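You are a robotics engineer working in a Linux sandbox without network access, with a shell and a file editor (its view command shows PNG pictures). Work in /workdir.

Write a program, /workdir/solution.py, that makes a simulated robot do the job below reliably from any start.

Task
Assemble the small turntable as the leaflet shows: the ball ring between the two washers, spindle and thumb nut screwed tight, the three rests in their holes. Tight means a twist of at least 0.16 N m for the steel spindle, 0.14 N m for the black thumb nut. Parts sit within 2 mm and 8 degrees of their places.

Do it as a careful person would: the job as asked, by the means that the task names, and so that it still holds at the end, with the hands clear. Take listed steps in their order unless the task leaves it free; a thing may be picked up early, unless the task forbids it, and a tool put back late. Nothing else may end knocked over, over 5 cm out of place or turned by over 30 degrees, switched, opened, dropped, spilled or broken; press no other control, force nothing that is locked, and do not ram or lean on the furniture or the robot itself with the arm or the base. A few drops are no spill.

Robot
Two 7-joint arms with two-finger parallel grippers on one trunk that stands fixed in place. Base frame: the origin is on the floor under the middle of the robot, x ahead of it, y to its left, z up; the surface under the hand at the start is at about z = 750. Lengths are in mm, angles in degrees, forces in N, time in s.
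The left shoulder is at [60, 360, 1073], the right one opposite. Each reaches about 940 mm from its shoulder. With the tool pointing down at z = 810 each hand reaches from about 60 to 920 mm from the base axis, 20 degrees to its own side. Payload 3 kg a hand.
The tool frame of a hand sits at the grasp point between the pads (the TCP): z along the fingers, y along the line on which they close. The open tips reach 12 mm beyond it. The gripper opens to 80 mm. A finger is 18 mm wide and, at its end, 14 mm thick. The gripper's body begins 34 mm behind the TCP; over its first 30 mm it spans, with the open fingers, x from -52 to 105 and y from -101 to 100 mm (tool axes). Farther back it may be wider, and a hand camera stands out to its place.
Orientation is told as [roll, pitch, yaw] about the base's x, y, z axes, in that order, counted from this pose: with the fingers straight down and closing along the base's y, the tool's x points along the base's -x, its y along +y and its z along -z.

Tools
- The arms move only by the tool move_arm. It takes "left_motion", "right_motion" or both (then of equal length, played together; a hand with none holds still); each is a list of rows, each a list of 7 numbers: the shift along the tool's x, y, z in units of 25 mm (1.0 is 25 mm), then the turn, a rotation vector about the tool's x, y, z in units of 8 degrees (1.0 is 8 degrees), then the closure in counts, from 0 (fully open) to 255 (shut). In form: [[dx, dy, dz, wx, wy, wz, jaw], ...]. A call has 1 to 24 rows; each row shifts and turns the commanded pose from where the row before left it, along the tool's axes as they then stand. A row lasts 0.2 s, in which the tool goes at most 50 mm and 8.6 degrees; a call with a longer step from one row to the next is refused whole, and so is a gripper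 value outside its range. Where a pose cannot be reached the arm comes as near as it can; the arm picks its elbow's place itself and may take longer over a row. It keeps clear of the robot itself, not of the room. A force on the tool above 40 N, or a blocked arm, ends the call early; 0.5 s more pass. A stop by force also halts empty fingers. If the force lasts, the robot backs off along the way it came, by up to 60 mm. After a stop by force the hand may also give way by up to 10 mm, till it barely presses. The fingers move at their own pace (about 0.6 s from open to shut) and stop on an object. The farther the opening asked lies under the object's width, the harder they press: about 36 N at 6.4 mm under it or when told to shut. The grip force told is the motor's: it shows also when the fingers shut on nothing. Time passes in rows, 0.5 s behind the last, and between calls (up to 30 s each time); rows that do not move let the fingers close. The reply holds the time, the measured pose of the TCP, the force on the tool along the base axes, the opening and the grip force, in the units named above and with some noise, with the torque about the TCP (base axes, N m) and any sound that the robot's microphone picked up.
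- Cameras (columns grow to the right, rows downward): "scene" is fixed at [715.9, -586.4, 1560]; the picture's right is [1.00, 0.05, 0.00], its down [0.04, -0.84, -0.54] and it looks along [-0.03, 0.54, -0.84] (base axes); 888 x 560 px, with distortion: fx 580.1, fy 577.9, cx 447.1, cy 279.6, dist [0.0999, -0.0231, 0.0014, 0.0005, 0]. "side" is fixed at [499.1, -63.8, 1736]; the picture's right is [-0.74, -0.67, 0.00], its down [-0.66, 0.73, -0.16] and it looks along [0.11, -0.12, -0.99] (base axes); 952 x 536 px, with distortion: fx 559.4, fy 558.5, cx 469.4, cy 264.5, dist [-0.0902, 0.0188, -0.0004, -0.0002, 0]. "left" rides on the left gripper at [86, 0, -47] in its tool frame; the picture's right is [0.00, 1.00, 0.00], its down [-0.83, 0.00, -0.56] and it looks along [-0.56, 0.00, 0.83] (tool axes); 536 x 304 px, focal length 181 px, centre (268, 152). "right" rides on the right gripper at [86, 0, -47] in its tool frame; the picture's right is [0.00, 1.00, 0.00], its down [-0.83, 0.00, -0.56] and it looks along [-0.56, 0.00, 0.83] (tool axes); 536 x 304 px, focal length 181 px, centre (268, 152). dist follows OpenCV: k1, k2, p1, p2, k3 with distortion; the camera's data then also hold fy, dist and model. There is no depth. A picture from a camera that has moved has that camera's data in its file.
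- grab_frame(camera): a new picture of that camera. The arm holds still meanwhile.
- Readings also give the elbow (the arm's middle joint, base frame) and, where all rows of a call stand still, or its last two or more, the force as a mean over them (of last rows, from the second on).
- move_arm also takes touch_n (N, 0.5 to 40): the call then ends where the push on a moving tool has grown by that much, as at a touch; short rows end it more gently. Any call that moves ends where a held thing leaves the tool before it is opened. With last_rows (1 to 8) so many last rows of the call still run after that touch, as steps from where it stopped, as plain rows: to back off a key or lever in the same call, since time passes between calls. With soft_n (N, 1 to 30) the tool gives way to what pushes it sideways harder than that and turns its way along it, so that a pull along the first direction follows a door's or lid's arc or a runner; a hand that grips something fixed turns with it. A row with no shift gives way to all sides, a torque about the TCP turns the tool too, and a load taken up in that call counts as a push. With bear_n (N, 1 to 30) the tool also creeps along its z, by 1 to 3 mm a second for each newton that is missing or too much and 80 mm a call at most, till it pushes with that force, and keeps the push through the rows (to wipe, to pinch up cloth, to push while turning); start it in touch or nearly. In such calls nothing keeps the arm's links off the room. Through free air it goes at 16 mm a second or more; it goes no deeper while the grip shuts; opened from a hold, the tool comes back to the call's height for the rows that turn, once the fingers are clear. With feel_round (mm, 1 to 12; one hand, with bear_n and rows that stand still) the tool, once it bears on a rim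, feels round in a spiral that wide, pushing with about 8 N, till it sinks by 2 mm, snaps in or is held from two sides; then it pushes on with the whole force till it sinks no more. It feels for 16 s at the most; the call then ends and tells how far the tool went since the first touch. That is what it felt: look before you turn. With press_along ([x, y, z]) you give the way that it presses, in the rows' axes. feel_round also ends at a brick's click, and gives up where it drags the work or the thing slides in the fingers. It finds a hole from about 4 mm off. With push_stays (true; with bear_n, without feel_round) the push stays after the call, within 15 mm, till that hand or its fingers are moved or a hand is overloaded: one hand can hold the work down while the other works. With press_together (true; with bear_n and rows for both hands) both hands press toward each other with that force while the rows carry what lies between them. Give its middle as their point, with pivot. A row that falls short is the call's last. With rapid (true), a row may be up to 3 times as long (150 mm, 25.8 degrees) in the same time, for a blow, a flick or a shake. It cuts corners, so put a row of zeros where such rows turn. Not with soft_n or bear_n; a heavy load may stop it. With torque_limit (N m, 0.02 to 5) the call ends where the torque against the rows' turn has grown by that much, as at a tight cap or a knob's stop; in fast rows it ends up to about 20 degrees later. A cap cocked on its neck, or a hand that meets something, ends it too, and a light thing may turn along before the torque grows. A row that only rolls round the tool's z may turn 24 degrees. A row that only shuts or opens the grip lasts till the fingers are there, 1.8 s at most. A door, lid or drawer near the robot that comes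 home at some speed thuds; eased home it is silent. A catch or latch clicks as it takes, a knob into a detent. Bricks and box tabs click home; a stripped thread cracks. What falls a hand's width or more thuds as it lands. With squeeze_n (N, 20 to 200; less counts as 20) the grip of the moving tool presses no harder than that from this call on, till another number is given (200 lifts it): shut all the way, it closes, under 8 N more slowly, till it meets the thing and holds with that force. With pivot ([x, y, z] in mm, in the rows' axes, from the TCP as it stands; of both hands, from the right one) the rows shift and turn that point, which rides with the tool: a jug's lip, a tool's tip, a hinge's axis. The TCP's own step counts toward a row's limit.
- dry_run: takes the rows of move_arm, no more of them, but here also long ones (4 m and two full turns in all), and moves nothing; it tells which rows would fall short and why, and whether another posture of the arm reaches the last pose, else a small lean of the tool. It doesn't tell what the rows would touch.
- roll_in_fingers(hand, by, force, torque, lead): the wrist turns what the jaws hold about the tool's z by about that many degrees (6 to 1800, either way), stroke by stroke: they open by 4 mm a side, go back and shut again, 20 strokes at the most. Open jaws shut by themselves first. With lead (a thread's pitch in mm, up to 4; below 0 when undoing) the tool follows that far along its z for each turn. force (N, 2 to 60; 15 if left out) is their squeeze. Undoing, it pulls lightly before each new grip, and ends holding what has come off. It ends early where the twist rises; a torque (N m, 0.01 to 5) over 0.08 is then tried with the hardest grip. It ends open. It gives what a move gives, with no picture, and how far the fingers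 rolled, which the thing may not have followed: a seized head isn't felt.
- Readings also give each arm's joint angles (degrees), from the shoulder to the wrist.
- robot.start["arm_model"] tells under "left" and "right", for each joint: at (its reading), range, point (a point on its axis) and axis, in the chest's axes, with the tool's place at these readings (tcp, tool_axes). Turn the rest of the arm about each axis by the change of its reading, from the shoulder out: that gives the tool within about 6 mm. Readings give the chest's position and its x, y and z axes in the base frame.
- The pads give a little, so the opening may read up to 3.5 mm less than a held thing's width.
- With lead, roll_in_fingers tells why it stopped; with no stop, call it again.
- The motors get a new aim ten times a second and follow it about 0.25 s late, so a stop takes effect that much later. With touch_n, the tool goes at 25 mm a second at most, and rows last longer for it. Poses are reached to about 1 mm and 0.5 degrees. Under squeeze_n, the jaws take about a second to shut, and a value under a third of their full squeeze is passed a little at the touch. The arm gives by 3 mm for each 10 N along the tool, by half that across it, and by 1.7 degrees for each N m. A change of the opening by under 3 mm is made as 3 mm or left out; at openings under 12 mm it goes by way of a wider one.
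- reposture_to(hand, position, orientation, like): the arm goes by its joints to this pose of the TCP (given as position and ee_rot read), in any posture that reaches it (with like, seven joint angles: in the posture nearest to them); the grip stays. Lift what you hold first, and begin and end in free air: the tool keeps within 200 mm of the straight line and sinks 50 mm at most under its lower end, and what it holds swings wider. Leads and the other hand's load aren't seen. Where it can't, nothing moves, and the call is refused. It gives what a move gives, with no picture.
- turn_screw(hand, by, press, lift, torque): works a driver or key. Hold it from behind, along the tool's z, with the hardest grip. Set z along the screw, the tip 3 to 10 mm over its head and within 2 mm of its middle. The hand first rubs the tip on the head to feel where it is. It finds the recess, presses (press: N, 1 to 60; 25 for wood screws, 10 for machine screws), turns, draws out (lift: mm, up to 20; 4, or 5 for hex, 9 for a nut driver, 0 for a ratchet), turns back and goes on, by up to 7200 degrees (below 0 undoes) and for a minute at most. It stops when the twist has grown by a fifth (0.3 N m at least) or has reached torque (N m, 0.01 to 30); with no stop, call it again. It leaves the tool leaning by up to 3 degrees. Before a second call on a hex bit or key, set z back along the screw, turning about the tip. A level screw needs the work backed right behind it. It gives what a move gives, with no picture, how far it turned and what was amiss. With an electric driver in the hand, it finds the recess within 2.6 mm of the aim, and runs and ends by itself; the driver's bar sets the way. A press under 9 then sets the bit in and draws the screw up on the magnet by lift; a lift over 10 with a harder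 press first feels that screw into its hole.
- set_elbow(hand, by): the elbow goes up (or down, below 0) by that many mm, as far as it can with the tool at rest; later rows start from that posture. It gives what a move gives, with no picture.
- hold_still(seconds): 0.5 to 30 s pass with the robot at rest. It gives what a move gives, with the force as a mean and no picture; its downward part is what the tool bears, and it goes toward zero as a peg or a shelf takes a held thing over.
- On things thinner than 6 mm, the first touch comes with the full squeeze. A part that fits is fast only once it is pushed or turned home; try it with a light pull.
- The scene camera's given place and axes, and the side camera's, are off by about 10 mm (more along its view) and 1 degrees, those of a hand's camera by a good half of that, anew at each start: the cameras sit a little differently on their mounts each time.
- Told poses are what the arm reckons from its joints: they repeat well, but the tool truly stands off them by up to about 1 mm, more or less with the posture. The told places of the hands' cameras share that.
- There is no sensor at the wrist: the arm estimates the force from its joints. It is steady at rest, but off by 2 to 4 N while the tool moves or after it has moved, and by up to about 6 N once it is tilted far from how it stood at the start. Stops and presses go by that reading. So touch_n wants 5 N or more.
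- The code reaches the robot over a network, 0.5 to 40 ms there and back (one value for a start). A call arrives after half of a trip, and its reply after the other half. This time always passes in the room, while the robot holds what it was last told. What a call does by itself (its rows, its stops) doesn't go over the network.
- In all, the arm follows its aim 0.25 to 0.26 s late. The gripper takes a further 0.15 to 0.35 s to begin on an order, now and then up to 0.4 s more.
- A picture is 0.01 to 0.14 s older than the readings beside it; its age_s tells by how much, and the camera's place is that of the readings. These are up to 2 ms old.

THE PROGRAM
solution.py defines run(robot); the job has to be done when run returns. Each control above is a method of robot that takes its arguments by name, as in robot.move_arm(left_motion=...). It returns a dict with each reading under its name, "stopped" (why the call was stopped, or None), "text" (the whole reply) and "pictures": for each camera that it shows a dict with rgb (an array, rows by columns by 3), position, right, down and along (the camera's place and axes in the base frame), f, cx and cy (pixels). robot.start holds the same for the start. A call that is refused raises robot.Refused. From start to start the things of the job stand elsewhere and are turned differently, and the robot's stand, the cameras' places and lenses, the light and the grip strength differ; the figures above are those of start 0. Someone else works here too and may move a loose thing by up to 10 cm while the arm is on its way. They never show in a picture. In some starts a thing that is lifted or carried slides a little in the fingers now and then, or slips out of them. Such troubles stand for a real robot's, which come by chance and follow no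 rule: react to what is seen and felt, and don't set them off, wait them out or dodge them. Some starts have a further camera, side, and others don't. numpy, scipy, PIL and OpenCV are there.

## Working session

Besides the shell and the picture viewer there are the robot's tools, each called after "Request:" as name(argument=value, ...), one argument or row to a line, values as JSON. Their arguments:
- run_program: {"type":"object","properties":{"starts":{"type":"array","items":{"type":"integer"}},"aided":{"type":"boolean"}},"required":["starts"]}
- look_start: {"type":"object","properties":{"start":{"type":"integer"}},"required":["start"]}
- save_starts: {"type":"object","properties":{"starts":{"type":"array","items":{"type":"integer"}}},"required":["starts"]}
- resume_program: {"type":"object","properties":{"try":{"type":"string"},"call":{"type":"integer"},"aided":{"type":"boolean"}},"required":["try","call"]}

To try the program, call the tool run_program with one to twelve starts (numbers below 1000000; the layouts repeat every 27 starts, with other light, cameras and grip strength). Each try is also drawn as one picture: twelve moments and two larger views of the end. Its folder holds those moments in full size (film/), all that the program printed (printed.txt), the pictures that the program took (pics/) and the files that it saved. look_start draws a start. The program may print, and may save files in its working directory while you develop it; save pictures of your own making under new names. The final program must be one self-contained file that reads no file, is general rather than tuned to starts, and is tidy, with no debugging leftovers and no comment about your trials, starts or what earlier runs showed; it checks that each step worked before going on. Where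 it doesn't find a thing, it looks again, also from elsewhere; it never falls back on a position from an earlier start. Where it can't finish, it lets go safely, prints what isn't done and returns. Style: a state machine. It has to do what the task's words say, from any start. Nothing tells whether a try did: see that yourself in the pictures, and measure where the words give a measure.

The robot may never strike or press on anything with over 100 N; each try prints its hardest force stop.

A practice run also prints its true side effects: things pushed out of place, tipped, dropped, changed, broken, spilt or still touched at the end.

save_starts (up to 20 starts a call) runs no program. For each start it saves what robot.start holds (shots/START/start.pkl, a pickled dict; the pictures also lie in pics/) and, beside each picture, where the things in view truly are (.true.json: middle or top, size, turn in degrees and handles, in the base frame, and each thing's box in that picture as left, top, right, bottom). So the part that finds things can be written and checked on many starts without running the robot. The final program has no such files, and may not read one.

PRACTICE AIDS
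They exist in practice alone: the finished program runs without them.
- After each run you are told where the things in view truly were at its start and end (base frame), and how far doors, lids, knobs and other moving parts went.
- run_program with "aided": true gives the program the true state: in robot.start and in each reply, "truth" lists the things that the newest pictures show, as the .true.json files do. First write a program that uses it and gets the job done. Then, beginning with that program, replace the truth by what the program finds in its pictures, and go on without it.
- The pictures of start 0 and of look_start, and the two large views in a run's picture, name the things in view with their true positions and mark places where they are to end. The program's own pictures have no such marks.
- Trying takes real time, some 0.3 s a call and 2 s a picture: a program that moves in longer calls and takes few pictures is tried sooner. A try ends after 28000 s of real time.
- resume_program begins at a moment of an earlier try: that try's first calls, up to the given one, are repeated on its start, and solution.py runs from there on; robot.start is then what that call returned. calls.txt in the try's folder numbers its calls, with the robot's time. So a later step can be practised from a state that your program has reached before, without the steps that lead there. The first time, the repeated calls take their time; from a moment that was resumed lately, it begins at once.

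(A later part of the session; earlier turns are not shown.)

```bash
cd /workdir && cat src/f_bench.py src/g_plan.py
```

```text
# --------------------------------------------------------------------------- what is on the table

# A step: the heights over the table of the part's lower end, where it first meets its
# counterpart and where it ends.
Step = namedtuple("Step", "kind mouth seat")
STEPS = (Step("spindle", 34, 25), Step("washer", 84, 46), Step("ring", 84, 50),
         Step("washer", 84, 56), Step("head", 84, 60), Step("nut", 92.3, 84.3),
         Step("rest", 69, 60), Step("rest", 69, 60), Step("rest", 69, 60))
HEAD_STEP = [step.kind for step in STEPS].index("head")
HOLES, HOLE_CIRCLE = range(3), 50.0


@dataclass(eq=False)
class Part:
    """A loose part: the middle of its lower end, its axis, and whether it has gone astray."""

    kind: str
    place: np.ndarray
    axis: np.ndarray = field(default_factory=UP.copy)
    strayed: bool = False

    @property
    def shape(self):
        return SHAPES[self.kind]

    @property
    def middle(self):
        return self.place + self.shape.height / 2 * self.axis


def surface(shape, place, axis=UP, spacing=6.0):
    """Points on a shape's walls and top faces."""
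    points = []
    for bore, radius, bottom, top in shape.solids:
        circles = [(radius, z) for z in np.linspace(bottom, top, 2 + int((top - bottom) / spacing))]
        circles += [(r, top) for r in np.arange(radius - spacing, bore, -spacing)]
        for r, z in circles:
            angles = np.linspace(0, 2 * np.pi, 8 + int(2 * np.pi * r / spacing), endpoint=False)
            points.append(np.column_stack([r * np.cos(angles), r * np.sin(angles), z + 0 * angles]))
    return place + np.vstack(points) @ frame_about(axis).T


class Bench:
    """What is known of the things on the table and of how far the turntable is built."""

    def __init__(self):
        self.foot = None
        self.loose = []
        self.holder = self.leaflet = np.zeros((0, 3))
        self.spots = []
        self.done = 0
        self.head_turn = 0.0
        self.filled = []

    @property
    def step(self):
        return STEPS[self.done]

    def stack(self, extra=0, head=HEAD):
        """The shape of the foot with the parts on it, but for the rests."""
        steps = [step for step in STEPS[:self.done + extra] if step.kind != "rest"]
        shape = FOOT.hidden() if any(step.kind == "head" for step in steps) else FOOT
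        for step in steps:
            part = head.on_any_ground() if step.kind == "head" else SHAPES[step.kind].hidden()
            shape += part.raised(step.seat)
        return shape

    def hole_place(self, hole, turned=0.0):
        angle = self.head_turn + turned + 120 * hole
        return self.foot + HOLE_CIRCLE * heading(angle) + STEPS[-1].seat * UP

    def target(self, hole):
        """Where the lower end of this step's part is to end."""
        return self.foot + self.step.seat * UP if hole is None else self.hole_place(hole)

    def others(self, part):
        """All parts but this one, loose or built in."""
        built = [Part(step.kind, self.foot + step.seat * UP)
                 for step in STEPS[:self.done] if step.kind != "rest"]
        built += [Part("rest", self.hole_place(hole)) for hole in self.filled]
        return built + [other for other in self.loose if other is not part]

    def low_things(self, without=None):
        """Points on all that stands on the table, but for the leaflet."""
        parts = [Part("foot", self.foot)] + self.others(without)
        return np.vstack([self.holder] + [surface(p.shape, p.place, p.axis) for p in parts])

    def obstacles(self, without=None):
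        return np.vstack([self.low_things(without), self.leaflet])

    def free_spots(self, part):
        """Places on the table with room for a part, the roomiest first."""
        points = self.obstacles(part)
        spots = [(a + b) / 2 for a, b in combinations_with_replacement(self.spots, 2)]
        room = [np.linalg.norm((points - spot)[:, :2], axis=1).min() for spot in spots]
        needed = max(part.shape.radius, part.shape.height) + 8
        return [spots[i] for i in np.argsort(room)[::-1] if room[i] > needed]

    def see_leaflet(self, views):
        found = search_leaflet(views, self.foot)
        if found:
            shares = box_corners(np.linspace(-0.5, 0.5, 36), np.linspace(0, 1, 25), [0])
            self.leaflet = leaflet_sheet(*found, shares[:, 0], shares[:, 1])

    def see_parts(self, views):
        """Find the holder and all the parts; tell the name of what is not seen."""
        area = area_round(self.foot, 450)
        found = search_holder(views, area)
        if not found:
            return "holder"
        middle, yaw = found
        parts = [Part(kind, place) for (kind, *_), place in zip(HOLDER, holder_places(*found))]
        for part in parts:
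            best, _ = max((find(part.shape, view, part.place, 9) for view in views
                           if view.error == min(other.error for other in views)),
                          key=lambda entry: entry[1])
            dev_note("stock", part.kind, best.place - part.place, best.quality, _)  # DEV
            part.place = best.place if best.quality > 0.6 else part.place
        for kind, shape, least in (("head", HEAD_FROM_AFAR, 0.8), ("nut", NUT, 0.8)):
            taken = [(self.foot, 75)] + [(part.place, part.shape.radius + 12) for part in parts]
            ranked = search(shape, views, area, TABLE_Z, taken)
            dev_note("stock", kind, ranked[:2])  # DEV
            if not ranked or ranked[0][0] < least:
                return kind
            parts.append(Part(kind, ranked[0][1]))
        half = HOLDER_SIZE / 2
        top = box_corners(np.linspace(-half[0], half[0], 24), np.linspace(-half[1], half[1], 37),
                          [HOLDER_SIZE[2]]) @ turn(yaw * UP).T + middle
        pegs = [surface(PEG, at_height(part.place, TABLE_Z)) for part in parts
                if part.kind in ("washer", "ring")]
        self.holder, self.loose = np.vstack([top, *pegs]), parts
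        self.spots = [at_height(place, TABLE_Z) for place in [self.foot] + [p.place for p in parts]]
        return None

    def see_stack(self, view, extra=0):
        """Find the exact place of what is built so far; tell whether it is seen.

        What is left of the camera's error may make it look a little higher or lower."""
        for rise in (0, 2, -2):
            sighting, score = find(self.stack(extra), view, self.foot + rise * UP, 30, step=1.5,
                                   least_share=0.2)
            dev_note("stack", sighting.place - self.foot, sighting.quality, score)  # DEV
            if sighting.quality > 0.5 and score > 0.2:
                self.foot = at_height(sighting.place, TABLE_Z)
                return True
        return False

    def see_holes(self, view, filled, aim=None):
        """Find how the head is turned, by its open holes and by the rests in the others.

        What error is left is put into the foot's place, so that the hole aimed at is exact."""
        turns = np.arange(0, 360, 2)
        open_, taken = (np.nan_to_num([match(shape, view, self.hole_place(0, angle), HERE)[0]
                                       for angle in turns], nan=0.3) for shape in (HOLE, REST))
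        total = sum(np.roll(taken if hole in filled else open_, -60 * hole) for hole in HOLES)
        best = np.argmax(total + 0.1 * np.cos(np.radians(turns)) + 0.1 * (turns == 0))
        dev_note("holes", turns[best], total.max(), np.sort(total)[-30])  # DEV
        self.head_turn += turns[best]
        for hole in sorted(set(HOLES) - set(filled), key=lambda hole: hole == aim):
            seen = fit(HOLE, [view], self.hole_place(hole))
            dev_note("hole", hole, seen.place - self.hole_place(hole), seen.quality)  # DEV
            if seen.quality > 0.6 and apart(seen.place, self.hole_place(hole)) < 3:
                self.head_turn = bearing(seen.place - self.foot) - 120 * hole
                if hole == aim:
                    self.foot = self.foot + seen.place - self.hole_place(hole)
# --------------------------------------------------------------------------- choosing poses

# A grip: the part's width, the heights on it that the pads may take (the best first), and how
# far beyond the TCP they take it.
Grip = namedtuple("Grip", "width heights depth")
GRIPS = {"spindle": Grip(20, (41, 34, 48), 0), "washer": Grip(40, (2,), 4),
         "ring": Grip(40, (3,), 3), "head": Grip(42, (17,), 6), "nut": Grip(28, (7,), 7),
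         "rest": Grip(16, (25, 19, 31), 0)}

# A slender part that lies out of the way can be fetched lengthwise: by its flange, or by its ends.
LENGTHWISE = {"spindle": Grip(12, (15,), 20), "rest": Grip(40, (20,), 0)}

# A thread: its pitch, the twist to ask for and the twist that counts as tight (N m).
Thread = namedtuple("Thread", "pitch torque tight")
THREADS = {"spindle": Thread(1.5, 0.28, 0.16), "nut": Thread(1.25, 0.26, 0.14)}
SAFETY = 1.15

# Heights: the top of the low things on the table, and those of the TCP for looking and parking.
LOW_TOP, CLOSE_VIEW, HUNTING_VIEW, HIGH_VIEW, PARKED = (
    TABLE_Z + z for z in (100, 140, 155, 250, 320))

# Palm, camera, the palm's back and wrist, as ranges along the tool's x, y and z.
BODY = (((-34, 34), (-102, 102), (-130, -35)), ((30, 108), (-27, 27), (-130, -35)),
        ((-53, -30), (-45, 45), (-130, -34)), ((-60, 60), (-60, 60), (-270, -130)))
LEAST_GAP, AMPLE_GAP = 1.5, 15.0
WIDE_PLAY, NARROW_PLAY = 16.0, 8.0
YAWS = np.arange(0, 360, 15)
LEANS = (0, 8, -8, 15, -15, 22, -22, 30, -30, -40, -50)
SET_DOWN_LEANS = (-50, 22)
HEAD_TURNS = np.arange(-160, 181, 20)
CHANGE_COST, SET_DOWN_COST = 10.0, 200.0

Choice = namedtuple("Choice", "cost pose detail", defaults=(None,))
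NO_CHOICE = Choice(np.inf, None)
Grasp = namedtuple("Grasp", "width opening height")
Pick = namedtuple("Pick", "hand grasp hole")


def hand_boxes(openings):
    """The hand's body and what its fingers sweep between two openings: box, axis, low and high."""
    boxes = list(BODY)
    for side in (-1, 1):
        for half, thick, z in ((9, 14, (-10, TIP - 1.2)), (11, 27, (-35, -10))):
            boxes.append(((-half, half), sorted(side * (np.array(openings) / 2 + [0, thick])), z))
    return np.array(boxes, float)


def depths(pose, boxes):
    """How far each box reaches under the TCP."""
    return -(boxes * tool_axes(pose)[2][:, None]).min(2).sum(1)


def gaps(pose, points, openings=(0, FULL_OPENING)):
    """How far each of the hand's boxes stays from these points and from the table."""
    boxes, local = hand_boxes(openings), (points - pose.place) @ tool_axes(pose)
    outside = np.maximum(boxes[:, None, :, 0] - local, local - boxes[:, None, :, 1])
    nearest = np.linalg.norm(np.maximum(outside, 0), axis=2).min(1, initial=np.inf)
    return np.minimum(nearest, pose.place[2] - depths(pose, boxes) - TABLE_Z)


def hang(pose, held):
    """How far the lowest point of the hand, or of what it holds, lies under the TCP."""
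    lowest = depths(pose, hand_boxes((0, FULL_OPENING))).max()
    if held:
        points = surface(held.shape, held.offset, held.axis) @ tool_axes(pose).T
        lowest = max(lowest, -points[:, 2].min())
    return float(lowest)


def poses_round(spot, offset, yaws, lean, openings, points, most_lift=0):
    """Poses that bring an offset in the tool's axes down to a spot, rated by their crowding.

    A pose that does not clear the points is lifted a little, or else left out."""
    points = points[np.linalg.norm((points - spot)[:, :2], axis=1) < 150 + 2 * abs(lean)]
    choices = []
    for yaw in yaws:
        pose = Pose(spot, yaw, lean)
        pose = shifted(pose, -tool_axes(pose) @ offset)
        for lift in np.arange(0, most_lift + 0.1):
            room = gaps(raised(pose, lift), points, openings)
            if room.min() < LEAST_GAP:
                continue
            if all(gaps(raised(pose, lift + up), points, openings).min() > 0 for up in (20, 45)):
                crowding = np.sum(np.maximum(1 - room / AMPLE_GAP, 0) ** 2)
                choices.append(Choice(10 * crowding + lift, raised(pose, lift)))
            break
    return choices


def rated_for(hand, choices):
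    """The choices that this hand can take, with its effort added to their cost, the best first."""
    rated = []
    for cost, pose, detail in choices:
        pose = pose._replace(yaw=nearest_angle(pose.yaw, hand.middle_yaw(pose.place)))
        over = raised(pose, max(CLOSE_VIEW + 25 - pose.place[2], 45))
        spare = min(hand.spare_reach(pose), hand.spare_reach(over))
        swing = abs(pose.yaw - hand.azimuth(pose.place))
        failures = sum(apart(pose.place, other.place) < 80 and abs(pose.yaw - other.yaw) < 25
                       and abs(pose.lean - other.lean) < 25 for other in hand.shunned)
        strain = max(0.0, -hand.spare_turn(pose), -hand.spare_room(pose))
        if spare >= 0 and strain <= 20 and (abs(pose.lean) < STEEP or swing <= 125):
            cost += swing / 60 + max(0.0, 15 - spare) / 2 + 3 * strain + 30 * failures
            rated.append(Choice(cost, pose, detail))
    return sorted(rated, key=lambda choice: choice.cost)


def easiest(hand, choices):
    """The best choice that the hand reaches."""
    return next((choice for choice in rated_for(hand, choices)[:8] if hand.reaches(choice.pose)),
                NO_CHOICE)


def grasp_of(place, axes, part, height):
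    """How a part comes to sit in fingers at this place; they centre it and set it square."""
    axis = part.axis @ axes
    axis = unit(axis * ([0, 1, 0] if abs(axis[1]) > 0.7 else [1, 0, 1]))
    spot = (part.place + height * part.axis - place) @ axes * [1, 0, 1]
    return Held(IN_THE_AIR[part.kind], spot - height * axis, axis)


def upright_lean(held):
    """The lean of the tool that sets the held part upright; none does if it is held lengthwise."""
    x, y, z = held.axis
    return np.inf if abs(y) > 0.7 else float(np.degrees(np.arctan2(-x, -z)))


def laying_lean(kind, lean):
    """The lean for laying down a part that this lean would set upright.

    A rest cannot stand on its pin, and the camera is in the way of leaning far forward."""
    if np.isinf(lean):
        return 0.0
    stays_lying = {"rest": abs(lean), "spindle": lean}.get(kind, 0) > STEEP
    return lean - np.sign(lean) * LEVEL_TILTS[kind][-1] * stays_lying


def plan_goal(bench, hand, part, held, holes, yaws=YAWS):
    """The pose that sets a held part where the hand lets go of it, and into which hole."""
    step, lean, width = bench.step, upright_lean(held), GRIPS[part.kind].width
    if not -93 < lean < 35:
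        return NO_CHOICE
    points, choices = bench.obstacles(part), []
    for hole in holes:
        spot = bench.target(hole) + (step.mouth - step.seat) * (part.kind in THREADS) * UP
        # The far holes are filled first: a rest that has fallen over can go only into a near one.
        nearness = HOLE_CIRCLE + apart(bench.foot, hand.shoulder) - apart(spot, hand.shoulder)
        extra = (lean / 15) ** 2 + nearness / 10 * (abs(lean) < STEEP)
        choices += [Choice(cost + extra, pose, hole) for cost, pose, _ in
                    poses_round(spot, held.offset, yaws, lean, (width - 2, width + WIDE_PLAY),
                                points, 14 if part.kind in ("washer", "ring") else 0)]
    return easiest(hand, choices)


def grasps(bench, part):
    """Rated poses that take a part, each with its Grasp."""
    points = bench.obstacles()
    skews = {yaw: abs(part.axis @ heading(yaw + 90)) for yaw in YAWS + bearing(part.axis)}
    most_skew = 0.52 if part.kind in LENGTHWISE else 0.12
    ways = [(GRIPS[part.kind], {yaw: skew for yaw, skew in skews.items() if skew < most_skew})]
    if part.kind in LENGTHWISE:
        ways += [(LENGTHWISE[part.kind], {yaw: 0.6 for yaw, skew in skews.items() if skew > 0.95})]
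    for (width, heights, depth), yaws in ways:
        most_lift = np.clip(TIP - depth, 4, 11)
        for lean, play, height in product(LEANS, (WIDE_PLAY, NARROW_PLAY),
                                          heights if part.strayed else heights[:1]):
            extra = abs(lean) / 2 + 25 * (play == NARROW_PLAY) + abs(height - heights[0])
            # Leaning pads get at a flat part only with their lower corners.
            offset = np.array([3.5 * np.sign(lean) * (part.strayed and height < TIP), 0, depth])
            for cost, pose, _ in poses_round(part.place + height * part.axis, offset, yaws, lean,
                                             [width + play] * 2, points, most_lift):
                yield Choice(cost + extra + 60 * yaws[pose.yaw], pose,
                             Grasp(width, width + play, height))


def plan_pick(bench, hands, part, holes):
    """The best way to take a part and bring it to its place; hands[0] is the one at work.

    A grasp that cannot set the part upright serves to lay it down elsewhere, at a cost."""
    choices, best = list(grasps(bench, part)), NO_CHOICE
    for hand in hands:
        goals = {}
        for cost, pose, grasp in rated_for(hand, choices):
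            cost += CHANGE_COST * (hand is not hands[0])
            if cost >= best.cost:
                break
            held = grasp_of(pose.place, tool_axes(pose), part, grasp.height)
            lean = np.round(upright_lean(held))
            if (lean, grasp.height) not in goals:
                goals[lean, grasp.height] = plan_goal(bench, hand, part, held, holes)
            goal, laying = goals[lean, grasp.height], laying_lean(part.kind, lean)
            cost += min(goal.cost, SET_DOWN_COST + abs(laying - np.clip(laying, *SET_DOWN_LEANS)))
            if cost < best.cost and hand.reaches(pose):
                best = Choice(cost, pose, Pick(hand, grasp, goal.detail if goal.pose else holes[0]))
    return best


def plan_set_down(bench, hands, part):
    """A pose just over a free spot, from which the held part can be taken up in a better way."""
    hand, other = hands
    lean = float(np.clip(laying_lean(part.kind, upright_lean(hand.held)), *SET_DOWN_LEANS))
    points, choices = bench.obstacles(part), []
    for rank, spot in enumerate(bench.free_spots(part)[:20]):
        over = Pose(spot + (hang(Pose(spot, 0, lean), hand.held) + 10) * UP, 0, lean)
        extra = rank / 2 + max(0.0, 40 - other.spare_reach(over)) / 8
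        for cost, pose, _ in poses_round(over.place, 0 * UP, YAWS, lean, (0, FULL_OPENING), points):
            # What lies with its top toward the robot is the easiest to take up again.
            pointing = tool_axes(pose) @ hand.held.axis @ heading(hand.azimuth(spot))
            choices.append(Choice(cost + extra + 8 * (1 + pointing), pose))
    return easiest(hand, choices)


def plan_head_turn(bench, hands, part, holes):
    """The turn of the head that brings an open hole to a hand that holds a rest nearly level."""
    axis = tilted(95, 0)
    held = Held(part.shape, -GRIPS[part.kind].heights[0] * axis, axis)
    costs = []
    for by in HEAD_TURNS:
        turned = copy(bench)
        turned.head_turn += by
        costs.append([min(plan_goal(turned, hand, part, held, holes).cost, SET_DOWN_COST)
                      for hand in hands])
    costs = np.array(costs)
    costs += (np.roll(costs, 1, 0) + np.roll(costs, -1, 0)) / 10
    return int(HEAD_TURNS[np.argmin(costs.min(1) + abs(HEAD_TURNS) / 20 - 30 * (HEAD_TURNS == 0))])
```

```bash
cd /workdir && cat src/h_job.py
```

```text
# --------------------------------------------------------------------------- the job

HEADROOM = 25.0
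NEAREST_X = 330.0
MOST_VISITS = 10

# The parts that slide over the spindle, and the quality of a sighting that ends a hunt.
SLEEVES = ("washer", "ring", "head")
SURE_SIGHTING = {"spindle": 0.36, "washer": 0.5, "ring": 0.4, "head": 0.45, "nut": 0.6,
                 "rest": 0.45}


class State(Enum):
    SURVEY = auto()
    CALIBRATE = auto()
    TAKE_STOCK = auto()
    PLAN = auto()
    APPROACH = auto()
    GRASP = auto()
    ALIGN = auto()
    SEAT = auto()
    SCREW = auto()
    PRESS = auto()
    INSPECT = auto()
    VERIFY = auto()
    RECOVER = auto()
    HUNT = auto()
    SET_DOWN = auto()
    TURN_HEAD = auto()
    RETREAT = auto()
    FINISH = auto()
    GIVE_UP = auto()
    END = auto()


class Job:
    """The state machine. Each state is the method of its name and returns the next state."""

    def __init__(self, robot):
        self.robot = robot
        readings = dict(robot.start)
        self.hands = [Hand(robot, side, readings) for side in ("right", "left")]
        self.bench = Bench()
        self.overviews = []
        self.part = self.hole = self.pick = self.goal = None
        self.sighted = self.placed = False
        self.twist = self.turn_due = 0.0
        self.empty_grasps = []
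        self.unverified = list(HOLES)
        self.visits = Counter()
        self.attempt = 0
        self.trouble = ""

    @property
    def hand(self):
        """The hand at work; the other one is parked."""
        return self.hands[0]

    def run(self, state=State.SURVEY):
        while state is not State.END:
            self.attempt = self.visits[state]
            self.visits[state] += 1
            if self.attempt >= MOST_VISITS:
                state = self.fail(f"{state.name} was tried {MOST_VISITS} times")
            dev_state(self, state)  # DEV
            try:
                state = getattr(self, state.name.lower())()
            except Dropped:
                state = State.RECOVER
            except (Blocked, self.robot.Refused) as error:
                print(f"{state.name} was cut short: {error}")
                dev_note("BLOCKED", str(error), str(self.hand.readings["stopped"]), self.hand.pose)  # DEV
                state = State.RETREAT

    def carry_on(self):
        """The state that follows from how things stand."""
        if self.bench.foot is None:
            return State.SURVEY
        if self.hand.held:
            return State.ALIGN
        if not self.sighted:
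            return State.CALIBRATE
        if not self.bench.spots:
            return State.TAKE_STOCK
        if self.bench.done == len(STEPS):
            return State.VERIFY
        if self.placed:
            return State.PRESS if self.part.kind in SLEEVES else State.INSPECT
        return State.PLAN

    def fail(self, trouble):
        self.trouble = trouble
        return State.GIVE_UP

    def once_more(self, state, otherwise):
        """Try a state a second time before turning to another one."""
        return otherwise if self.attempt % 2 else state

    def open_holes(self):
        if self.bench.step.kind != "rest":
            return [None]
        return [hole for hole in HOLES if hole not in self.bench.filled]

    # ---- moves

    def within_reach(self, hand, pose):
        """The pose, moved out or in till the arm can take it, clear of the leaflet."""
        outward = 5 * heading(hand.azimuth(pose.place))
        while hand.spare_room(pose) < 0:
            pose = shifted(pose, outward)
        while pose.place[0] > NEAREST_X and hand.spare_room(pose) > 5 and (
                hand.spare_reach(pose) < 0 or gaps(pose, self.bench.leaflet).min() < AMPLE_GAP):
            pose = shifted(pose, -outward)
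        return pose

    def travel(self, goal, hand=None):
        """Go to a pose over the low things on the table, and round the leaflet."""
        hand = hand or self.hand
        hand.aim = goal
        shares = np.linspace(0, 1, 5)
        clear = LOW_TOP + HEADROOM + max(hang(between(hand.pose, goal, share), hand.held)
                                         for share in shares)
        hand.rise_to(clear)
        start, over = hand.pose, raised(goal, max(clear - goal.place[2], 0))
        for share in shares[1:-1]:
            straight = between(start, over, share)
            bent = self.within_reach(hand, straight)
            if apart(bent.place, straight.place) > 1:
                hand.move(bent)
        hand.move(over)
        if clear > goal.place[2]:
            hand.move(goal)

    def park(self, hand, ahead=230, outward=230):
        place = at_height(hand.shoulder + [ahead, -outward * hand.sense, 0], PARKED)
        self.travel(Pose(place, 0, 0), hand)

    def engage(self, hand):
        """Make this the hand at work. Each arm has its own error, so it sights the foot anew."""
        other = next(other for other in self.hands if other is not hand)
        self.park(other)
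        self.hands, self.sighted = [hand, other], False

    def hand_over(self, margin):
        """Change hands if this one has too little reach to spare over the target."""
        pose = Pose(at_height(self.bench.target(self.hole), CLOSE_VIEW), 0, 0)
        mine, other = (min(hand.spare_reach(pose), margin) for hand in self.hands)
        if other > mine:
            self.let_go()
            self.engage(self.hands[1])
        return other > mine

    def view_from(self, spot, swing, back, aside=0, z=CLOSE_VIEW):
        """Look at a spot from so far back and aside, with the hand swung round by so much."""
        hand = self.hand
        yaw = hand.azimuth(spot) + swing * hand.sense
        place = at_height(spot, z) - back * heading(yaw) + aside * hand.sense * heading(yaw + 90)
        place[0] = max(place[0], NEAREST_X)
        self.travel(self.within_reach(hand, Pose(place, yaw, 0)))
        return hand.look()

    def straddle(self, pose):
        """Bring the open fingers down round a part; tell whether nothing was in their way."""
        self.hand.move(raised(pose, 25))
        self.hand.centre_on(pose.place, 0.5)
        return self.hand.feel_down(pose.place[2], 8, creep=4) < 2.5

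    def let_go(self):
        self.hand.set_opening(GRIPS[self.part.kind].width + WIDE_PLAY)

    def lay_down(self):
        """Put the held part on a free spot of the table, or else on what is under it."""
        hand = self.hand
        pose = plan_set_down(self.bench, self.hands, self.part).pose
        if pose:
            self.travel(raised(pose, 25))
        hand.feel_down(TABLE_Z + hang(hand.pose, None) - 1, 7, stride=3)
        self.part.place, self.part.strayed = at_height(hand.place, TABLE_Z), True
        hand.set_opening(hand.width + WIDE_PLAY)

    def look_for(self, spot):
        """Look round a spot from three sides for the part, in whatever way it lies."""
        bench = self.bench
        views = [self.view_from(spot, swing + 15 * (self.attempt % 3), 70, z=HUNTING_VIEW)
                 for swing in (-60, 20, 100)]
        grounds = [(area_round(spot, 150), TABLE_Z + 10)]
        if apart(spot, bench.foot) < 200:
            grounds += [(area_round(bench.foot, 75), TABLE_Z + z)
                        for z in range(30, int(bench.stack().height), 23)]
        taken = [other.middle for other in bench.others(self.part)]
        taken += [a for a, b in combinations(self.empty_grasps, 2) if apart(a, b) < 3]
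        return hunt(self.part.kind, views, grounds, taken)

    # ---- states: getting to know the table

    def survey(self):
        """Find the foot, or what is built on it, in the pictures of all cameras."""
        pictures = self.robot.start["pictures"]
        if self.attempt or self.bench.foot is not None:
            for hand in self.hands:
                self.park(hand, 390 + 40 * (self.attempt % 2), 60 - 50 * (self.attempt % 4))
            pictures = {name: self.robot.grab_frame(camera=name)["pictures"][name]
                        for name in {"left", "right", "scene", *pictures}}
        self.overviews = [hand.view_of(pictures[hand.side]) for hand in self.hands]
        self.overviews += [View(pictures[name]) for name in ("scene", "side") if name in pictures]
        shape = self.bench.stack(self.placed, HEAD_FROM_AFAR)
        ranked = search(shape, self.overviews, WORKSPACE, TABLE_Z)
        dev_note("survey", ranked[:2])  # DEV
        if not ranked or ranked[0][0] < 0.7:
            return State.SURVEY
        self.bench.foot = foot = ranked[0][1]
        self.engage(self.hand if self.part else min(
            self.hands, key=lambda hand: apart(hand.shoulder, foot) - 100 * hand.sense))
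        return self.carry_on()

    def calibrate(self):
        """Learn how the hand's camera sits on its mount, by seeing the foot from four sides."""
        hand, bench = self.hand, self.bench
        coarse, views, places = bench.stack(self.placed, HEAD_FROM_AFAR), [], [bench.foot]
        for swing, back, aside in ((-70, 50, -40), (10, 70, -50), (90, 35, 50), (170, 10, -30)):
            views.append(self.view_from(places[-1], swing - 10 * (self.attempt % 3), back, aside))
            if not hand.mount.any():
                calibrate_roughly(hand.mount, coarse, views[-1], places[-1])
            sighting, score = find(coarse, views[-1], places[-1], 50, step=2)
            dev_note("cal", hand.mount[:3], sighting.place, sighting.quality, score)  # DEV
            if score < 0.25:
                hand.mount[:] = 0
                return State.SURVEY
            places.append(sighting.place)
        foot, share = calibrate(hand.mount, coarse, views, places[1:])
        dev_note("mount", hand.mount, foot, share)  # DEV
        foot, share = calibrate(hand.mount, bench.stack(self.placed), views, [foot] * len(views))
        dev_note("mount", hand.mount, foot, share)  # DEV
        if share < 0.55:
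            hand.mount[:] = 0
            return State.CALIBRATE
        bench.foot, self.sighted = foot, True
        return self.carry_on()

    def take_stock(self):
        """Find the leaflet and every part, with more views from elsewhere if one is missing."""
        bench, swing = self.bench, 30 + 25 * (self.attempt % 3)
        views = [self.view_from(bench.foot, side * swing, 170 + 30 * self.attempt, z=HIGH_VIEW)
                 for side in (-1, 1)]
        self.overviews += views
        if not len(bench.leaflet):
            bench.see_leaflet(views)
        missing = bench.see_parts(self.overviews)
        if missing:
            print(f"The {missing} is not in sight.")
        if missing or not (len(bench.leaflet) or self.attempt >= 2):
            return State.TAKE_STOCK
        return self.carry_on()

    # ---- states: fitting a part

    def plan(self):
        """Choose the part, the hand and the grasp for the next step."""
        bench, holes = self.bench, self.open_holes()
        parts = [part for part in bench.loose if part.kind == bench.step.kind]
        if any(part.strayed for part in parts):
            self.park(self.hand)
        picks = {part: plan_pick(bench, self.hands, part, holes) for part in parts}
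        self.part = min(parts, key=lambda part: picks[part].cost - 100 * part.strayed)
        self.pick = picks[self.part]
        dev_note("plan", self.pick.cost, self.pick.pose, self.pick.detail and (self.pick.detail.hand.side, *self.pick.detail[1:]))  # DEV
        if self.pick.pose is None:
            return State.HUNT
        if self.part.kind == "rest" and self.pick.cost >= SET_DOWN_COST:
            self.turn_due = plan_head_turn(bench, self.hands, self.part, holes)
            dev_note("head turn", self.turn_due)  # DEV
            if self.turn_due:
                return State.TURN_HEAD
        self.hole = self.pick.detail.hole
        if self.pick.detail.hand is not self.hand:
            self.engage(self.pick.detail.hand)
        return State.APPROACH if self.sighted else State.CALIBRATE

    def approach(self):
        """Come over the part and see whether it still stands where it stood."""
        part, hand, pose = self.part, self.hand, self.pick.pose
        self.travel(raised(pose, 50))
        hand.set_opening(self.pick.detail.grasp.opening)
        view = hand.look()
        if part.strayed:
            scores = match(looks(part.kind, part.axis), view, part.place, square_grid(2, 1),
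                           part.axis, least_share=0)
            dev_note("stray", scores.max())  # DEV
            return State.GRASP if np.nan_to_num(scores).max() > 0.25 else State.HUNT
        sighting, score = find(part.shape, view, part.place, 20)
        shift = sighting.place - part.place
        dev_note("part", shift, sighting.quality, score)  # DEV
        if sighting.quality < 0.5 or score < 0.45:
            return State.HUNT
        part.place = sighting.place
        self.pick = self.pick._replace(pose=shifted(pose, shift))
        return State.GRASP if np.linalg.norm(shift) < 6 else State.PLAN

    def grasp(self):
        """Take the part; the opening tells whether it is the part that is in the fingers."""
        part, hand = self.part, self.hand
        if not self.straddle(self.pick.pose):
            dev_note("early touch", hand.place - self.pick.pose.place)  # DEV
            hand.shunned.append(self.pick.pose)
            return self.once_more(State.PLAN, State.HUNT)
        hand.set_opening(0)
        dev_note("grasp", hand.place - self.pick.pose.place, hand.width, hand.readings[f"{hand.side}_gripper_force"])  # DEV
        if not -4 < hand.width - self.pick.detail.grasp.width < 2.5:
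            if hand.width < 4:
                self.empty_grasps.append(part.middle)
            hand.shunned.append(self.pick.pose)
            hand.set_opening(self.pick.detail.grasp.opening)
            return State.HUNT
        hand.held = grasp_of(hand.place, hand.axes, part, self.pick.detail.grasp.height)
        hand.move(raised(hand.pose, 15), stride=6)
        return State.ALIGN

    def align(self):
        """Hold the part over its place, and see both the part and the place."""
        hand, bench, part = self.hand, self.bench, self.part
        _, pose, hole = plan_goal(bench, hand, part, hand.held, self.open_holes())
        dev_note("goal", _, pose, hole)  # DEV
        if pose is None or abs(hand.width - GRIPS[part.kind].width) > 5:
            return State.SET_DOWN
        self.hole = hole
        self.travel(standing_off(self.at_mouth(pose), 35))
        view = hand.look()
        hand.see_held(view)
        for filled in bench.filled:
            view.cover_shape(REST, bench.hole_place(filled))
        # The head hides the stack, whose place is known from the step before.
        if part.kind != "head" and not bench.see_stack(view):
            hand.shunned.append(pose)
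            return self.once_more(State.ALIGN, State.SURVEY)
        if part.kind == "rest":
            bench.see_holes(view, bench.filled, hole)
        self.goal = plan_goal(bench, hand, part, hand.held, [hole], [pose.yaw]).pose
        return State.SEAT if self.goal else State.ALIGN

    def at_mouth(self, pose):
        """The pose, at the height where the held part first meets its counterpart."""
        end = pose.place + tool_axes(pose) @ self.hand.held.offset
        return raised(pose, TABLE_Z + self.bench.step.mouth - end[2])

    def seat(self):
        """Lower the part by feel: a thread onto its mouth, anything else down to its seat."""
        hand, (kind, mouth, seat) = self.hand, self.bench.step
        entry = self.at_mouth(self.goal)
        hand.move(raised(entry, 24))
        if hand.feel_to(raised(entry, 3), 8) < 2:
            hand.centre_on(entry.place, 0.3)
        dev_note("entry", hand.place - entry.place)  # DEV
        if kind in ("washer", "ring"):
            hand.feel_down(self.goal.place[2], 7, stride=2)
            dev_note("seat", hand.held_end[2] - TABLE_Z - seat)  # DEV
            self.placed = True
            self.let_go()
            return State.PRESS
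        if kind in THREADS:
            aim, beyond, force, highest = mouth, 15, 7, mouth + 2.5
        else:
            aim, beyond, force, highest = seat, 4.5, 12, mouth - 4
        borne = hand.feel_down(self.goal.place[2] - beyond, force, stride=2) > 1.8
        dev_note("seat", borne, hand.held_end - at_height(self.bench.target(self.hole), TABLE_Z + aim), hand.readings[f"{hand.side}_force"], str(hand.readings["stopped"])[:20])  # DEV
        if hand.held_end[2] > TABLE_Z + aim + 2:
            hand.see_held(hand.look())
        if hand.held_end[2] > TABLE_Z + highest and kind not in THREADS:
            hand.feel_round(5)
            dev_note("felt", hand.held_end - self.bench.target(self.hole), hand.readings["text"].split("\n")[-3:])  # DEV
        height = hand.held_end[2] - TABLE_Z
        if not borne or height > highest:
            # Each third miss calls for a fresh grasp and sighting; the head hides the stack.
            self.sighted = kind != "head" and self.attempt % 3 < 2
            return State.ALIGN if self.sighted else State.SET_DOWN
        self.placed = True
        self.part.place = at_height(self.bench.target(self.hole), TABLE_Z + aim)
        if kind not in THREADS or abs(self.goal.lean) > 3:
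            self.let_go()
        if kind in THREADS:
            return State.SCREW
        return State.PRESS if height > seat + 1.5 else State.INSPECT

    def screw(self):
        """Roll the part in till the twist stops it, following it down between the rolls."""
        if self.hand_over(margin=15):
            return self.carry_on()
        hand, bench, part = self.hand, self.bench, self.part
        grip, thread, seat = GRIPS[part.kind], THREADS[part.kind], bench.target(None)
        over_end = grip.heights[0] + grip.depth
        if not hand.held:
            pose = easiest(hand, poses_round(part.place, over_end * UP, YAWS, 0, (
                grip.width, grip.width + WIDE_PLAY), bench.obstacles(part), 2)).pose
            if pose is None:
                return self.fail(f"the {part.kind} cannot be reached to turn it")
            self.travel(raised(pose, 45))
            self.let_go()
            if not self.straddle(pose):
                return State.INSPECT
        left = part.place[2] - seat[2]
        for _ in range(6):
            rolled, self.twist = hand.roll(850, thread)
            left = max(left - rolled / 360 * thread.pitch, 0)
            if self.twist and left > 3:
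                # It binds far above its seat: back it off, so that it can take the thread anew.
                left += hand.roll(-360, thread)[0] / 360 * thread.pitch
                self.twist = 0.0
            self.let_go()
            if self.twist >= SAFETY * thread.tight:
                break
            hand.centre_on(seat, 0.6)
            hand.feel_down(seat[2] + left + over_end, 8)
        return State.INSPECT

    def press(self):
        """Push the part home with the fingertips; how far they get tells whether it is there."""
        if self.hand_over(margin=5):
            return self.carry_on()
        hand, part = self.hand, self.part
        top = self.bench.target(self.hole) + (part.shape.height + TIP) * UP
        pose = easiest(hand, [Choice(0, Pose(top, hand.pose.yaw + side, 0))
                              for side in (-90, 90)]).pose
        if pose is None:
            return self.fail(f"the {part.kind} cannot be reached to press it")
        self.travel(pose._replace(place=at_height(top, LOW_TOP + TIP + 10)))
        hand.set_opening(24 if part.kind in SLEEVES else 0)
        hand.centre_on(top, 0.6)
        high = hand.feel_down(top[2] - 4, 9 + 3 * self.attempt, stride=4) - 4
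        dev_note("press", high, hand.width, hand.place - top, str(hand.readings["stopped"])[:20])  # DEV
        hand.move(raised(hand.pose, 4))
        hand.set_opening(40)
        if high > 1.7:
            return self.once_more(State.PRESS, State.HUNT)
        return State.INSPECT if high > -2.2 else State.HUNT

    def inspect(self):
        """Look at what is built, and at how high and straight the new part stands in it."""
        bench, part = self.bench, self.part
        view = self.view_from(bench.target(self.hole), 50 * (self.attempt % 3),
                              10 if part.kind == "rest" else 40)
        if not bench.see_stack(view, extra=1):
            return self.once_more(State.INSPECT, State.SURVEY)
        filled = bench.filled + [self.hole] * (part.kind == "rest")
        if bench.done >= HEAD_STEP:
            bench.see_holes(view, filled)
        if part.kind not in SLEEVES:
            target = bench.target(self.hole)
            seen = gauge(part.shape.on_any_ground(), view, target)
            dev_note("inspect", seen.place - target, tilt_of(seen.axis), seen.quality)  # DEV
            if seen.quality < 0.6 or tilt_of(seen.axis) > 12:
                return self.once_more(State.INSPECT, State.HUNT)
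            part.place = at_height(target, seen.place[2])
            home = seen.place[2] - target[2] < 1.8
            if part.kind in THREADS:
                if not home or self.twist < SAFETY * THREADS[part.kind].tight:
                    return State.SCREW
                print(f"The {part.kind} is tight: the twist rose to {self.twist:.2f} N m.")
            elif not home:
                return State.PRESS
        bench.loose.remove(part)
        bench.filled, bench.done = filled, bench.done + 1
        self.placed, self.twist, self.hole = False, 0.0, None
        self.visits.clear()
        return self.carry_on()

    def verify(self):
        """Inspect each rest once more, since fitting one may have disturbed another."""
        if not self.unverified:
            return State.FINISH
        bench = self.bench
        self.hole, self.placed = self.unverified.pop(), True
        self.part = Part("rest", bench.hole_place(self.hole))
        bench.loose.append(self.part)
        bench.filled.remove(self.hole)
        bench.done -= 1
        return State.INSPECT

    # ---- states: when things go wrong

    def recover(self):
        """The part has left the fingers. Over its place, it may have fallen into it."""
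        hand, part = self.hand, self.part
        print(f"The {part.kind} has slipped out of the fingers.")
        dev_note("DROPPED", hand.place, str(hand.readings["stopped"]))  # DEV
        self.let_go()
        part.place, part.strayed = at_height(hand.place, TABLE_Z), True
        self.placed = apart(hand.place, self.bench.target(self.hole)) < 12
        return self.carry_on() if self.placed else State.HUNT

    def hunt(self):
        """Find the part anew: round where it was last, and then farther off.

        Short of a sure sighting, the best one is tried; the grasp tells whether it was right."""
        part, sure, sightings = self.part, SURE_SIGHTING[self.part.kind], []
        self.placed = False
        farther = [part.place + 200 * heading(angle) for angle in range(0, 360, 60)]
        for spot in [part.place] + [spot for spot in farther if spot[0] > NEAREST_X]:
            sighting = self.look_for(spot)
            if sighting.quality > 0.7 * sure and apart(sighting.place, spot) > 70:
                sighting = self.look_for(sighting.place)
            dev_note("truth", dev_truth([part.kind]))  # DEV
            sightings.append(sighting)
            if sighting.quality > sure:
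                break
        best = max(sightings, key=lambda sighting: sighting.quality)
        if best.quality < 0.55 * sure:
            return self.fail(f"the {part.kind} is nowhere to be seen")
        part.place, part.axis, part.strayed = best.place, best.axis, True
        dev_note("found", part.middle, part.axis)  # DEV
        return self.carry_on()

    def set_down(self):
        """Lay down a part that cannot be fitted as it is held."""
        self.lay_down()
        return State.HUNT

    def turn_head(self):
        """Turn the head by its hub, to bring an open hole within the hand's reach."""
        self.hole = None
        if self.hand_over(margin=5):
            return self.carry_on()
        hand, bench, by = self.hand, self.bench, self.turn_due
        grips = grasps(bench, Part("head", bench.foot + STEPS[HEAD_STEP].seat * UP))
        for _, pose, (_, opening, _) in rated_for(hand, grips):
            turned = pose._replace(yaw=pose.yaw + by)
            if pose.lean == 0 and hand.spare_turn(turned) >= 0:
                break
        else:
            return self.fail("the head cannot be reached to turn it")
        self.travel(raised(pose, 45))
        hand.set_opening(opening)
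        if self.straddle(pose):
            hand.set_opening(0)
            dev_note("hub", hand.width, dev_yaws())  # DEV
            hand.move(turned._replace(place=hand.place))
            hand.set_opening(opening)
            bench.head_turn += by
        view = self.view_from(bench.foot, 0, 40)
        dev_note("turned", dev_yaws())  # DEV
        if not bench.see_stack(view):
            return State.SURVEY
        bench.see_holes(view, bench.filled)
        return self.carry_on()

    def retreat(self):
        """After a move that did not go through, its aim is avoided from now on."""
        if self.hand.aim:
            self.hand.shunned.append(self.hand.aim)
        if self.placed:
            self.let_go()
        return self.carry_on()

    # ---- states: the end

    def finish(self):
        self.park(self.hand)
        print("The turntable is assembled.")
        return State.END

    def give_up(self):
        mishaps = (Blocked, Dropped, self.robot.Refused)
        with suppress(*mishaps):
            if self.hand.held and not self.placed:
                self.lay_down()
        with suppress(*mishaps):
            if self.part:
                self.let_go()
            self.park(self.hand)
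        left = ", ".join(step.kind for step in STEPS[self.bench.done:]) or "nothing"
        print(f"Not finished: {self.trouble}. Still to fit: {left}.")
        return State.END


def run(robot):
    Job(robot).run()
```

```bash
cd /workdir && cat dev/mk_hunts.py dev/env.py dev/build.py dev/sub.py dev/x_slips.py dev/brief.sh dev/t_show.py
```

```text
exec(open('/workdir/dev/t_held2.py').read().split("if __name__")[0])
import os
os.makedirs('/workdir/dev/hunts',exist_ok=True)
for run in sorted(glob.glob('/workdir/runs/0*')):
    name=run.split('/')[-1]
    if int(name[:3])<int(sys.argv[1]) or not os.path.exists(run+'/snaps.pkl'): continue
    st,V=run_log(name);snaps=pickle.load(open(run+'/snaps.pkl','rb'));base=min(snaps);seen=[]
    for m in re.finditer(r'#(\d+) \S+ \S+ \S+ HUNT',open(run+'/notes.txt').read()):
        n=int(m[1])
        if n not in snaps: continue
        u=U(io.BytesIO(snaps[n][1]));u.readings=dict(st)
        try: job=u.load()
        except Exception as e: print(name,n,repr(e)[:60]);continue
        end=min([k for k in snaps if k>n],default=10**6)-base
        ks=[k for k in V if n-base<=k<end]
        kind=job.part.kind;known=[o.middle for o in job.bench.others(job.part) if o.kind==kind]
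        for i in range(0,len(ks)-2,3):
            g=[V[k] for k in ks[i:i+3]]
            if any(not v['truth'] for v in g): continue
            views=[hand_view(v,job.hand.mount) for v in g]
            A=[np.eye(2)-np.outer(d,d) for d in (unit(v.tool[1][:2,0]) for v in views)]
            spot=job.part.place if i==0 else at_height(np.linalg.solve(sum(A),sum(a@v.tool[0][:2] for a,v in zip(A,views))),750)
            ts={(t['name'],tuple(t['centre'])):t for v in g for t in v['truth'] if t['name'].endswith(kind)}.values()
            ts=[t for t in ts if all(np.linalg.norm(t['centre']-k)>6 for k in known)]
            near=[t for t in ts if abs(np.array(t['centre'])-spot)[:2].max()<140]
            key=(kind,tuple(tuple(np.round(np.array(t['centre'])/5)) for t in near))
            if (not near and i>3) or seen.count(key)>=(2 if near else 1): continue
            seen.append(key)
            others=[(o.kind,o.place,o.axis) for o in job.bench.others(job.part)]
            b=job.bench
            pickle.dump(dict(kind=kind,views=g,mount=job.hand.mount,spot=spot,truth=ts,near=near,others=others,foot=b.foot,height=b.stack().height,done=b.done,leaflet=b.leaflet,holder=b.holder),open(f'/workdir/dev/hunts/{name}_{n}_{i}.pkl','wb'))
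import sys,pickle,time,glob; sys.path.insert(0,'/workdir/dev')
for f in sorted(glob.glob('/workdir/src/[a-z]_*.py')): exec(compile(open(f).read(),f,'exec'))
NOTES=[]
def dev_note(*a): NOTES.append(a)
from truth import truth
from data import load
from lib0 import rot_of
np.set_printoptions(precision=2,suppress=True,linewidth=200)
def hand_view(v,mount):
    s=v['state'];h=v['cam']
    w=View(v['pic'],(np.array(s[h+'_position']),rot_of(s[h+'_ee_rot'])),mount); w.cover_fingers(s[h+'_gripper_width']); return w
def start_views(s):
    d=pickle.load(open(f'/workdir/shots/{s}/start.pkl','rb'));o={}
    for c,p in d['pictures'].items():
        if c in('left','right'):
            v=View(p,(np.array(d[c+'_position']),rot_of(d[c+'_ee_rot'])),np.zeros(6)); v.cover_fingers(80)
        else: v=View(p)
        o[c]=v
    return o
import json
def json_view(path,mount,width):
    j=json.load(open(path.replace('.png','.json')));j['rgb']=cv2.imread(path)[...,::-1].copy()
    R=np.c_[j['right'],j['down'],j['along']]@LENS_AXES.T;R=Rotation.from_matrix(R).as_matrix()
    v=View(j,(np.array(j['position'])-R@LENS_PLACE,R),mount);v.cover_fingers(width);return v
def draw(view,items,scale=4,box=None):
    im=cv2.resize(np.clip(view.rgb,0,255).astype(np.uint8)[...,::-1],None,fx=scale,fy=scale,interpolation=cv2.INTER_CUBIC)
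    m=cv2.resize(view.clear,None,fx=scale,fy=scale,interpolation=cv2.INTER_NEAREST); im[m==0]=im[m==0]*.75
    for shape,place,axis,col in items:
        for p in outline(shape,view,place,axis).pixels: cv2.circle(im,tuple(np.round((p+.5)*scale-.5).astype(int)),1,col,-1)
    if box: im=im[box[1]*scale:box[3]*scale,box[0]*scale:box[2]*scale]
    return im
def tile(ims,cols,out='/workdir/view/a.png'):
    h=max(i.shape[0] for i in ims);w=max(i.shape[1] for i in ims);W=np.zeros((h*((len(ims)+cols-1)//cols),w*cols,3),np.uint8)
    for k,i in enumerate(ims): W[k//cols*h:k//cols*h+i.shape[0],k%cols*w:k%cols*w+i.shape[1]]=i
    cv2.imwrite(out,W)
def run_log(n):
    run=glob.glob(f'/workdir/runs/{n}*')[0];st,log=pickle.load(open(run+'/log.pkl','rb'));last=st;out={}
    for i,(name,k,r) in enumerate(log):
        if 'left_position' in r: last=r
        if name=='grab_frame': c=k['camera'];out[i]=dict(cam=c,pic=r['pictures'][c],state=last,truth=r.get('truth'))
    return st,out
import sys,glob
s='\n\n\n'.join(open(f).read().strip('\n') for f in sorted(glob.glob('/workdir/src/[a-z]_*.py')))+'\n'
if 'final' in sys.argv: s=''.join(l for l in s.splitlines(True) if not l.rstrip().endswith('# DEV'))
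else: s+=open('/workdir/dev/tap.py').read()
if 'resume' in sys.argv:
    import pickle,base64
    run=glob.glob(f'/workdir/runs/{sys.argv[2]}*')[0];n=int(sys.argv[3]);st,b=pickle.load(open(run+'/snaps.pkl','rb'))[n]
    s+=f"SNAP = ({st!r}, {base64.b64encode(b)!r}); BASE = {n}\n"
    if len(sys.argv)>4: s+=open(sys.argv[4]).read()
    print(run,st)
elif len(sys.argv)>1 and sys.argv[1].endswith('.py'): s+=open(sys.argv[1]).read()
compile(s,'solution.py','exec'); open('/workdir/solution.py','w').write(s); print(len(s.splitlines()),'lines')
def sub(f,a,b):
    f='/workdir/src/'+f
    s=open(f).read(); assert s.count(a)==1,(f,a,s.count(a)); open(f,'w').write(s.replace(a,b))
SLIP = {}
_play = Hand.play
def _hook(job, state):
    if not SLIP:
        rng = np.random.default_rng(int(abs(job.hands[0].place[0]) * 10) + SEED)
        SLIP.update({k: int(rng.integers(7, 25)) for k in DROPS}); dev_note('SLIPS', dict(SLIP))
    SLIP['job'] = job
HOOK = _hook
def play(self, rows, **options):
    job = SLIP.get('job'); k = job and job.bench.done
    if self.held and SLIP.get(k) and not job.placed and not options:
        n = SLIP[k]
        if n <= len(rows) and n <= 20:
            SLIP[k] = 0
            m = self.motion(rows[:n + 2] + PAUSE + PAUSE); r = m[f'{self.side}_motion']
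            for row in r[max(n - 2, 0):]: row[6] = 255 * (1 - (self.width + 7) / 80)
            self.command('move_arm', **m); self.jaw = r[-1][6]
            dev_note('INJECTED'); raise Dropped
        SLIP[k] = max(n - len(rows), 1)
    return _play(self, rows, **options)
Hand.play = play
SEED, DROPS = 0, range(9)
#!/bin/bash
# brief.sh RUN [from-regex]: compact state trace
grep -v "^    \(dry\|cal\|stock\|hole\|part\|entry\|roll\|stack\|held\|SOUND\|mount\|survey\|leaflet\|INJ\)" /workdir/runs/$1*/notes.txt | sed 's/foot\[[^]]*\]t0//; s/stopped in row.*//; s/\.\([0-9]\)[0-9]/.\1/g; s/  */ /g' | cut -c1-${W:-150}
exec(open('/workdir/dev/t_held2.py').read().split("if __name__")[0])
def hunt_views(run,call,n=3):
    run=glob.glob(f'/workdir/runs/{run}*')[0];st,V=run_log(run.split('/')[-1]);snaps=pickle.load(open(run+'/snaps.pkl','rb'))
    u=U(io.BytesIO(snaps[call][1]));u.readings=dict(st);job=u.load();base=min(snaps)
    ks=[k for k in V if k>=call-base and V[k]['cam']==job.hand.side][:n]
    return job,[hand_view(V[k],job.hand.mount) for k in ks],[V[k]['truth'] for k in ks]
if __name__=='__main__':
    ims=[]
    for a in sys.argv[1:]:
        run,call,x,y=a.split(',');job,views,T=hunt_views(run,int(call))
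        for v in views:
            c=np.clip(v.project(np.array([float(x),float(y),770])).astype(int),[70,50],[466,254]);ims.append(draw(v,[],3,(c[0]-70,c[1]-50,c[0]+70,c[1]+50)))
    tile(ims,3)
```

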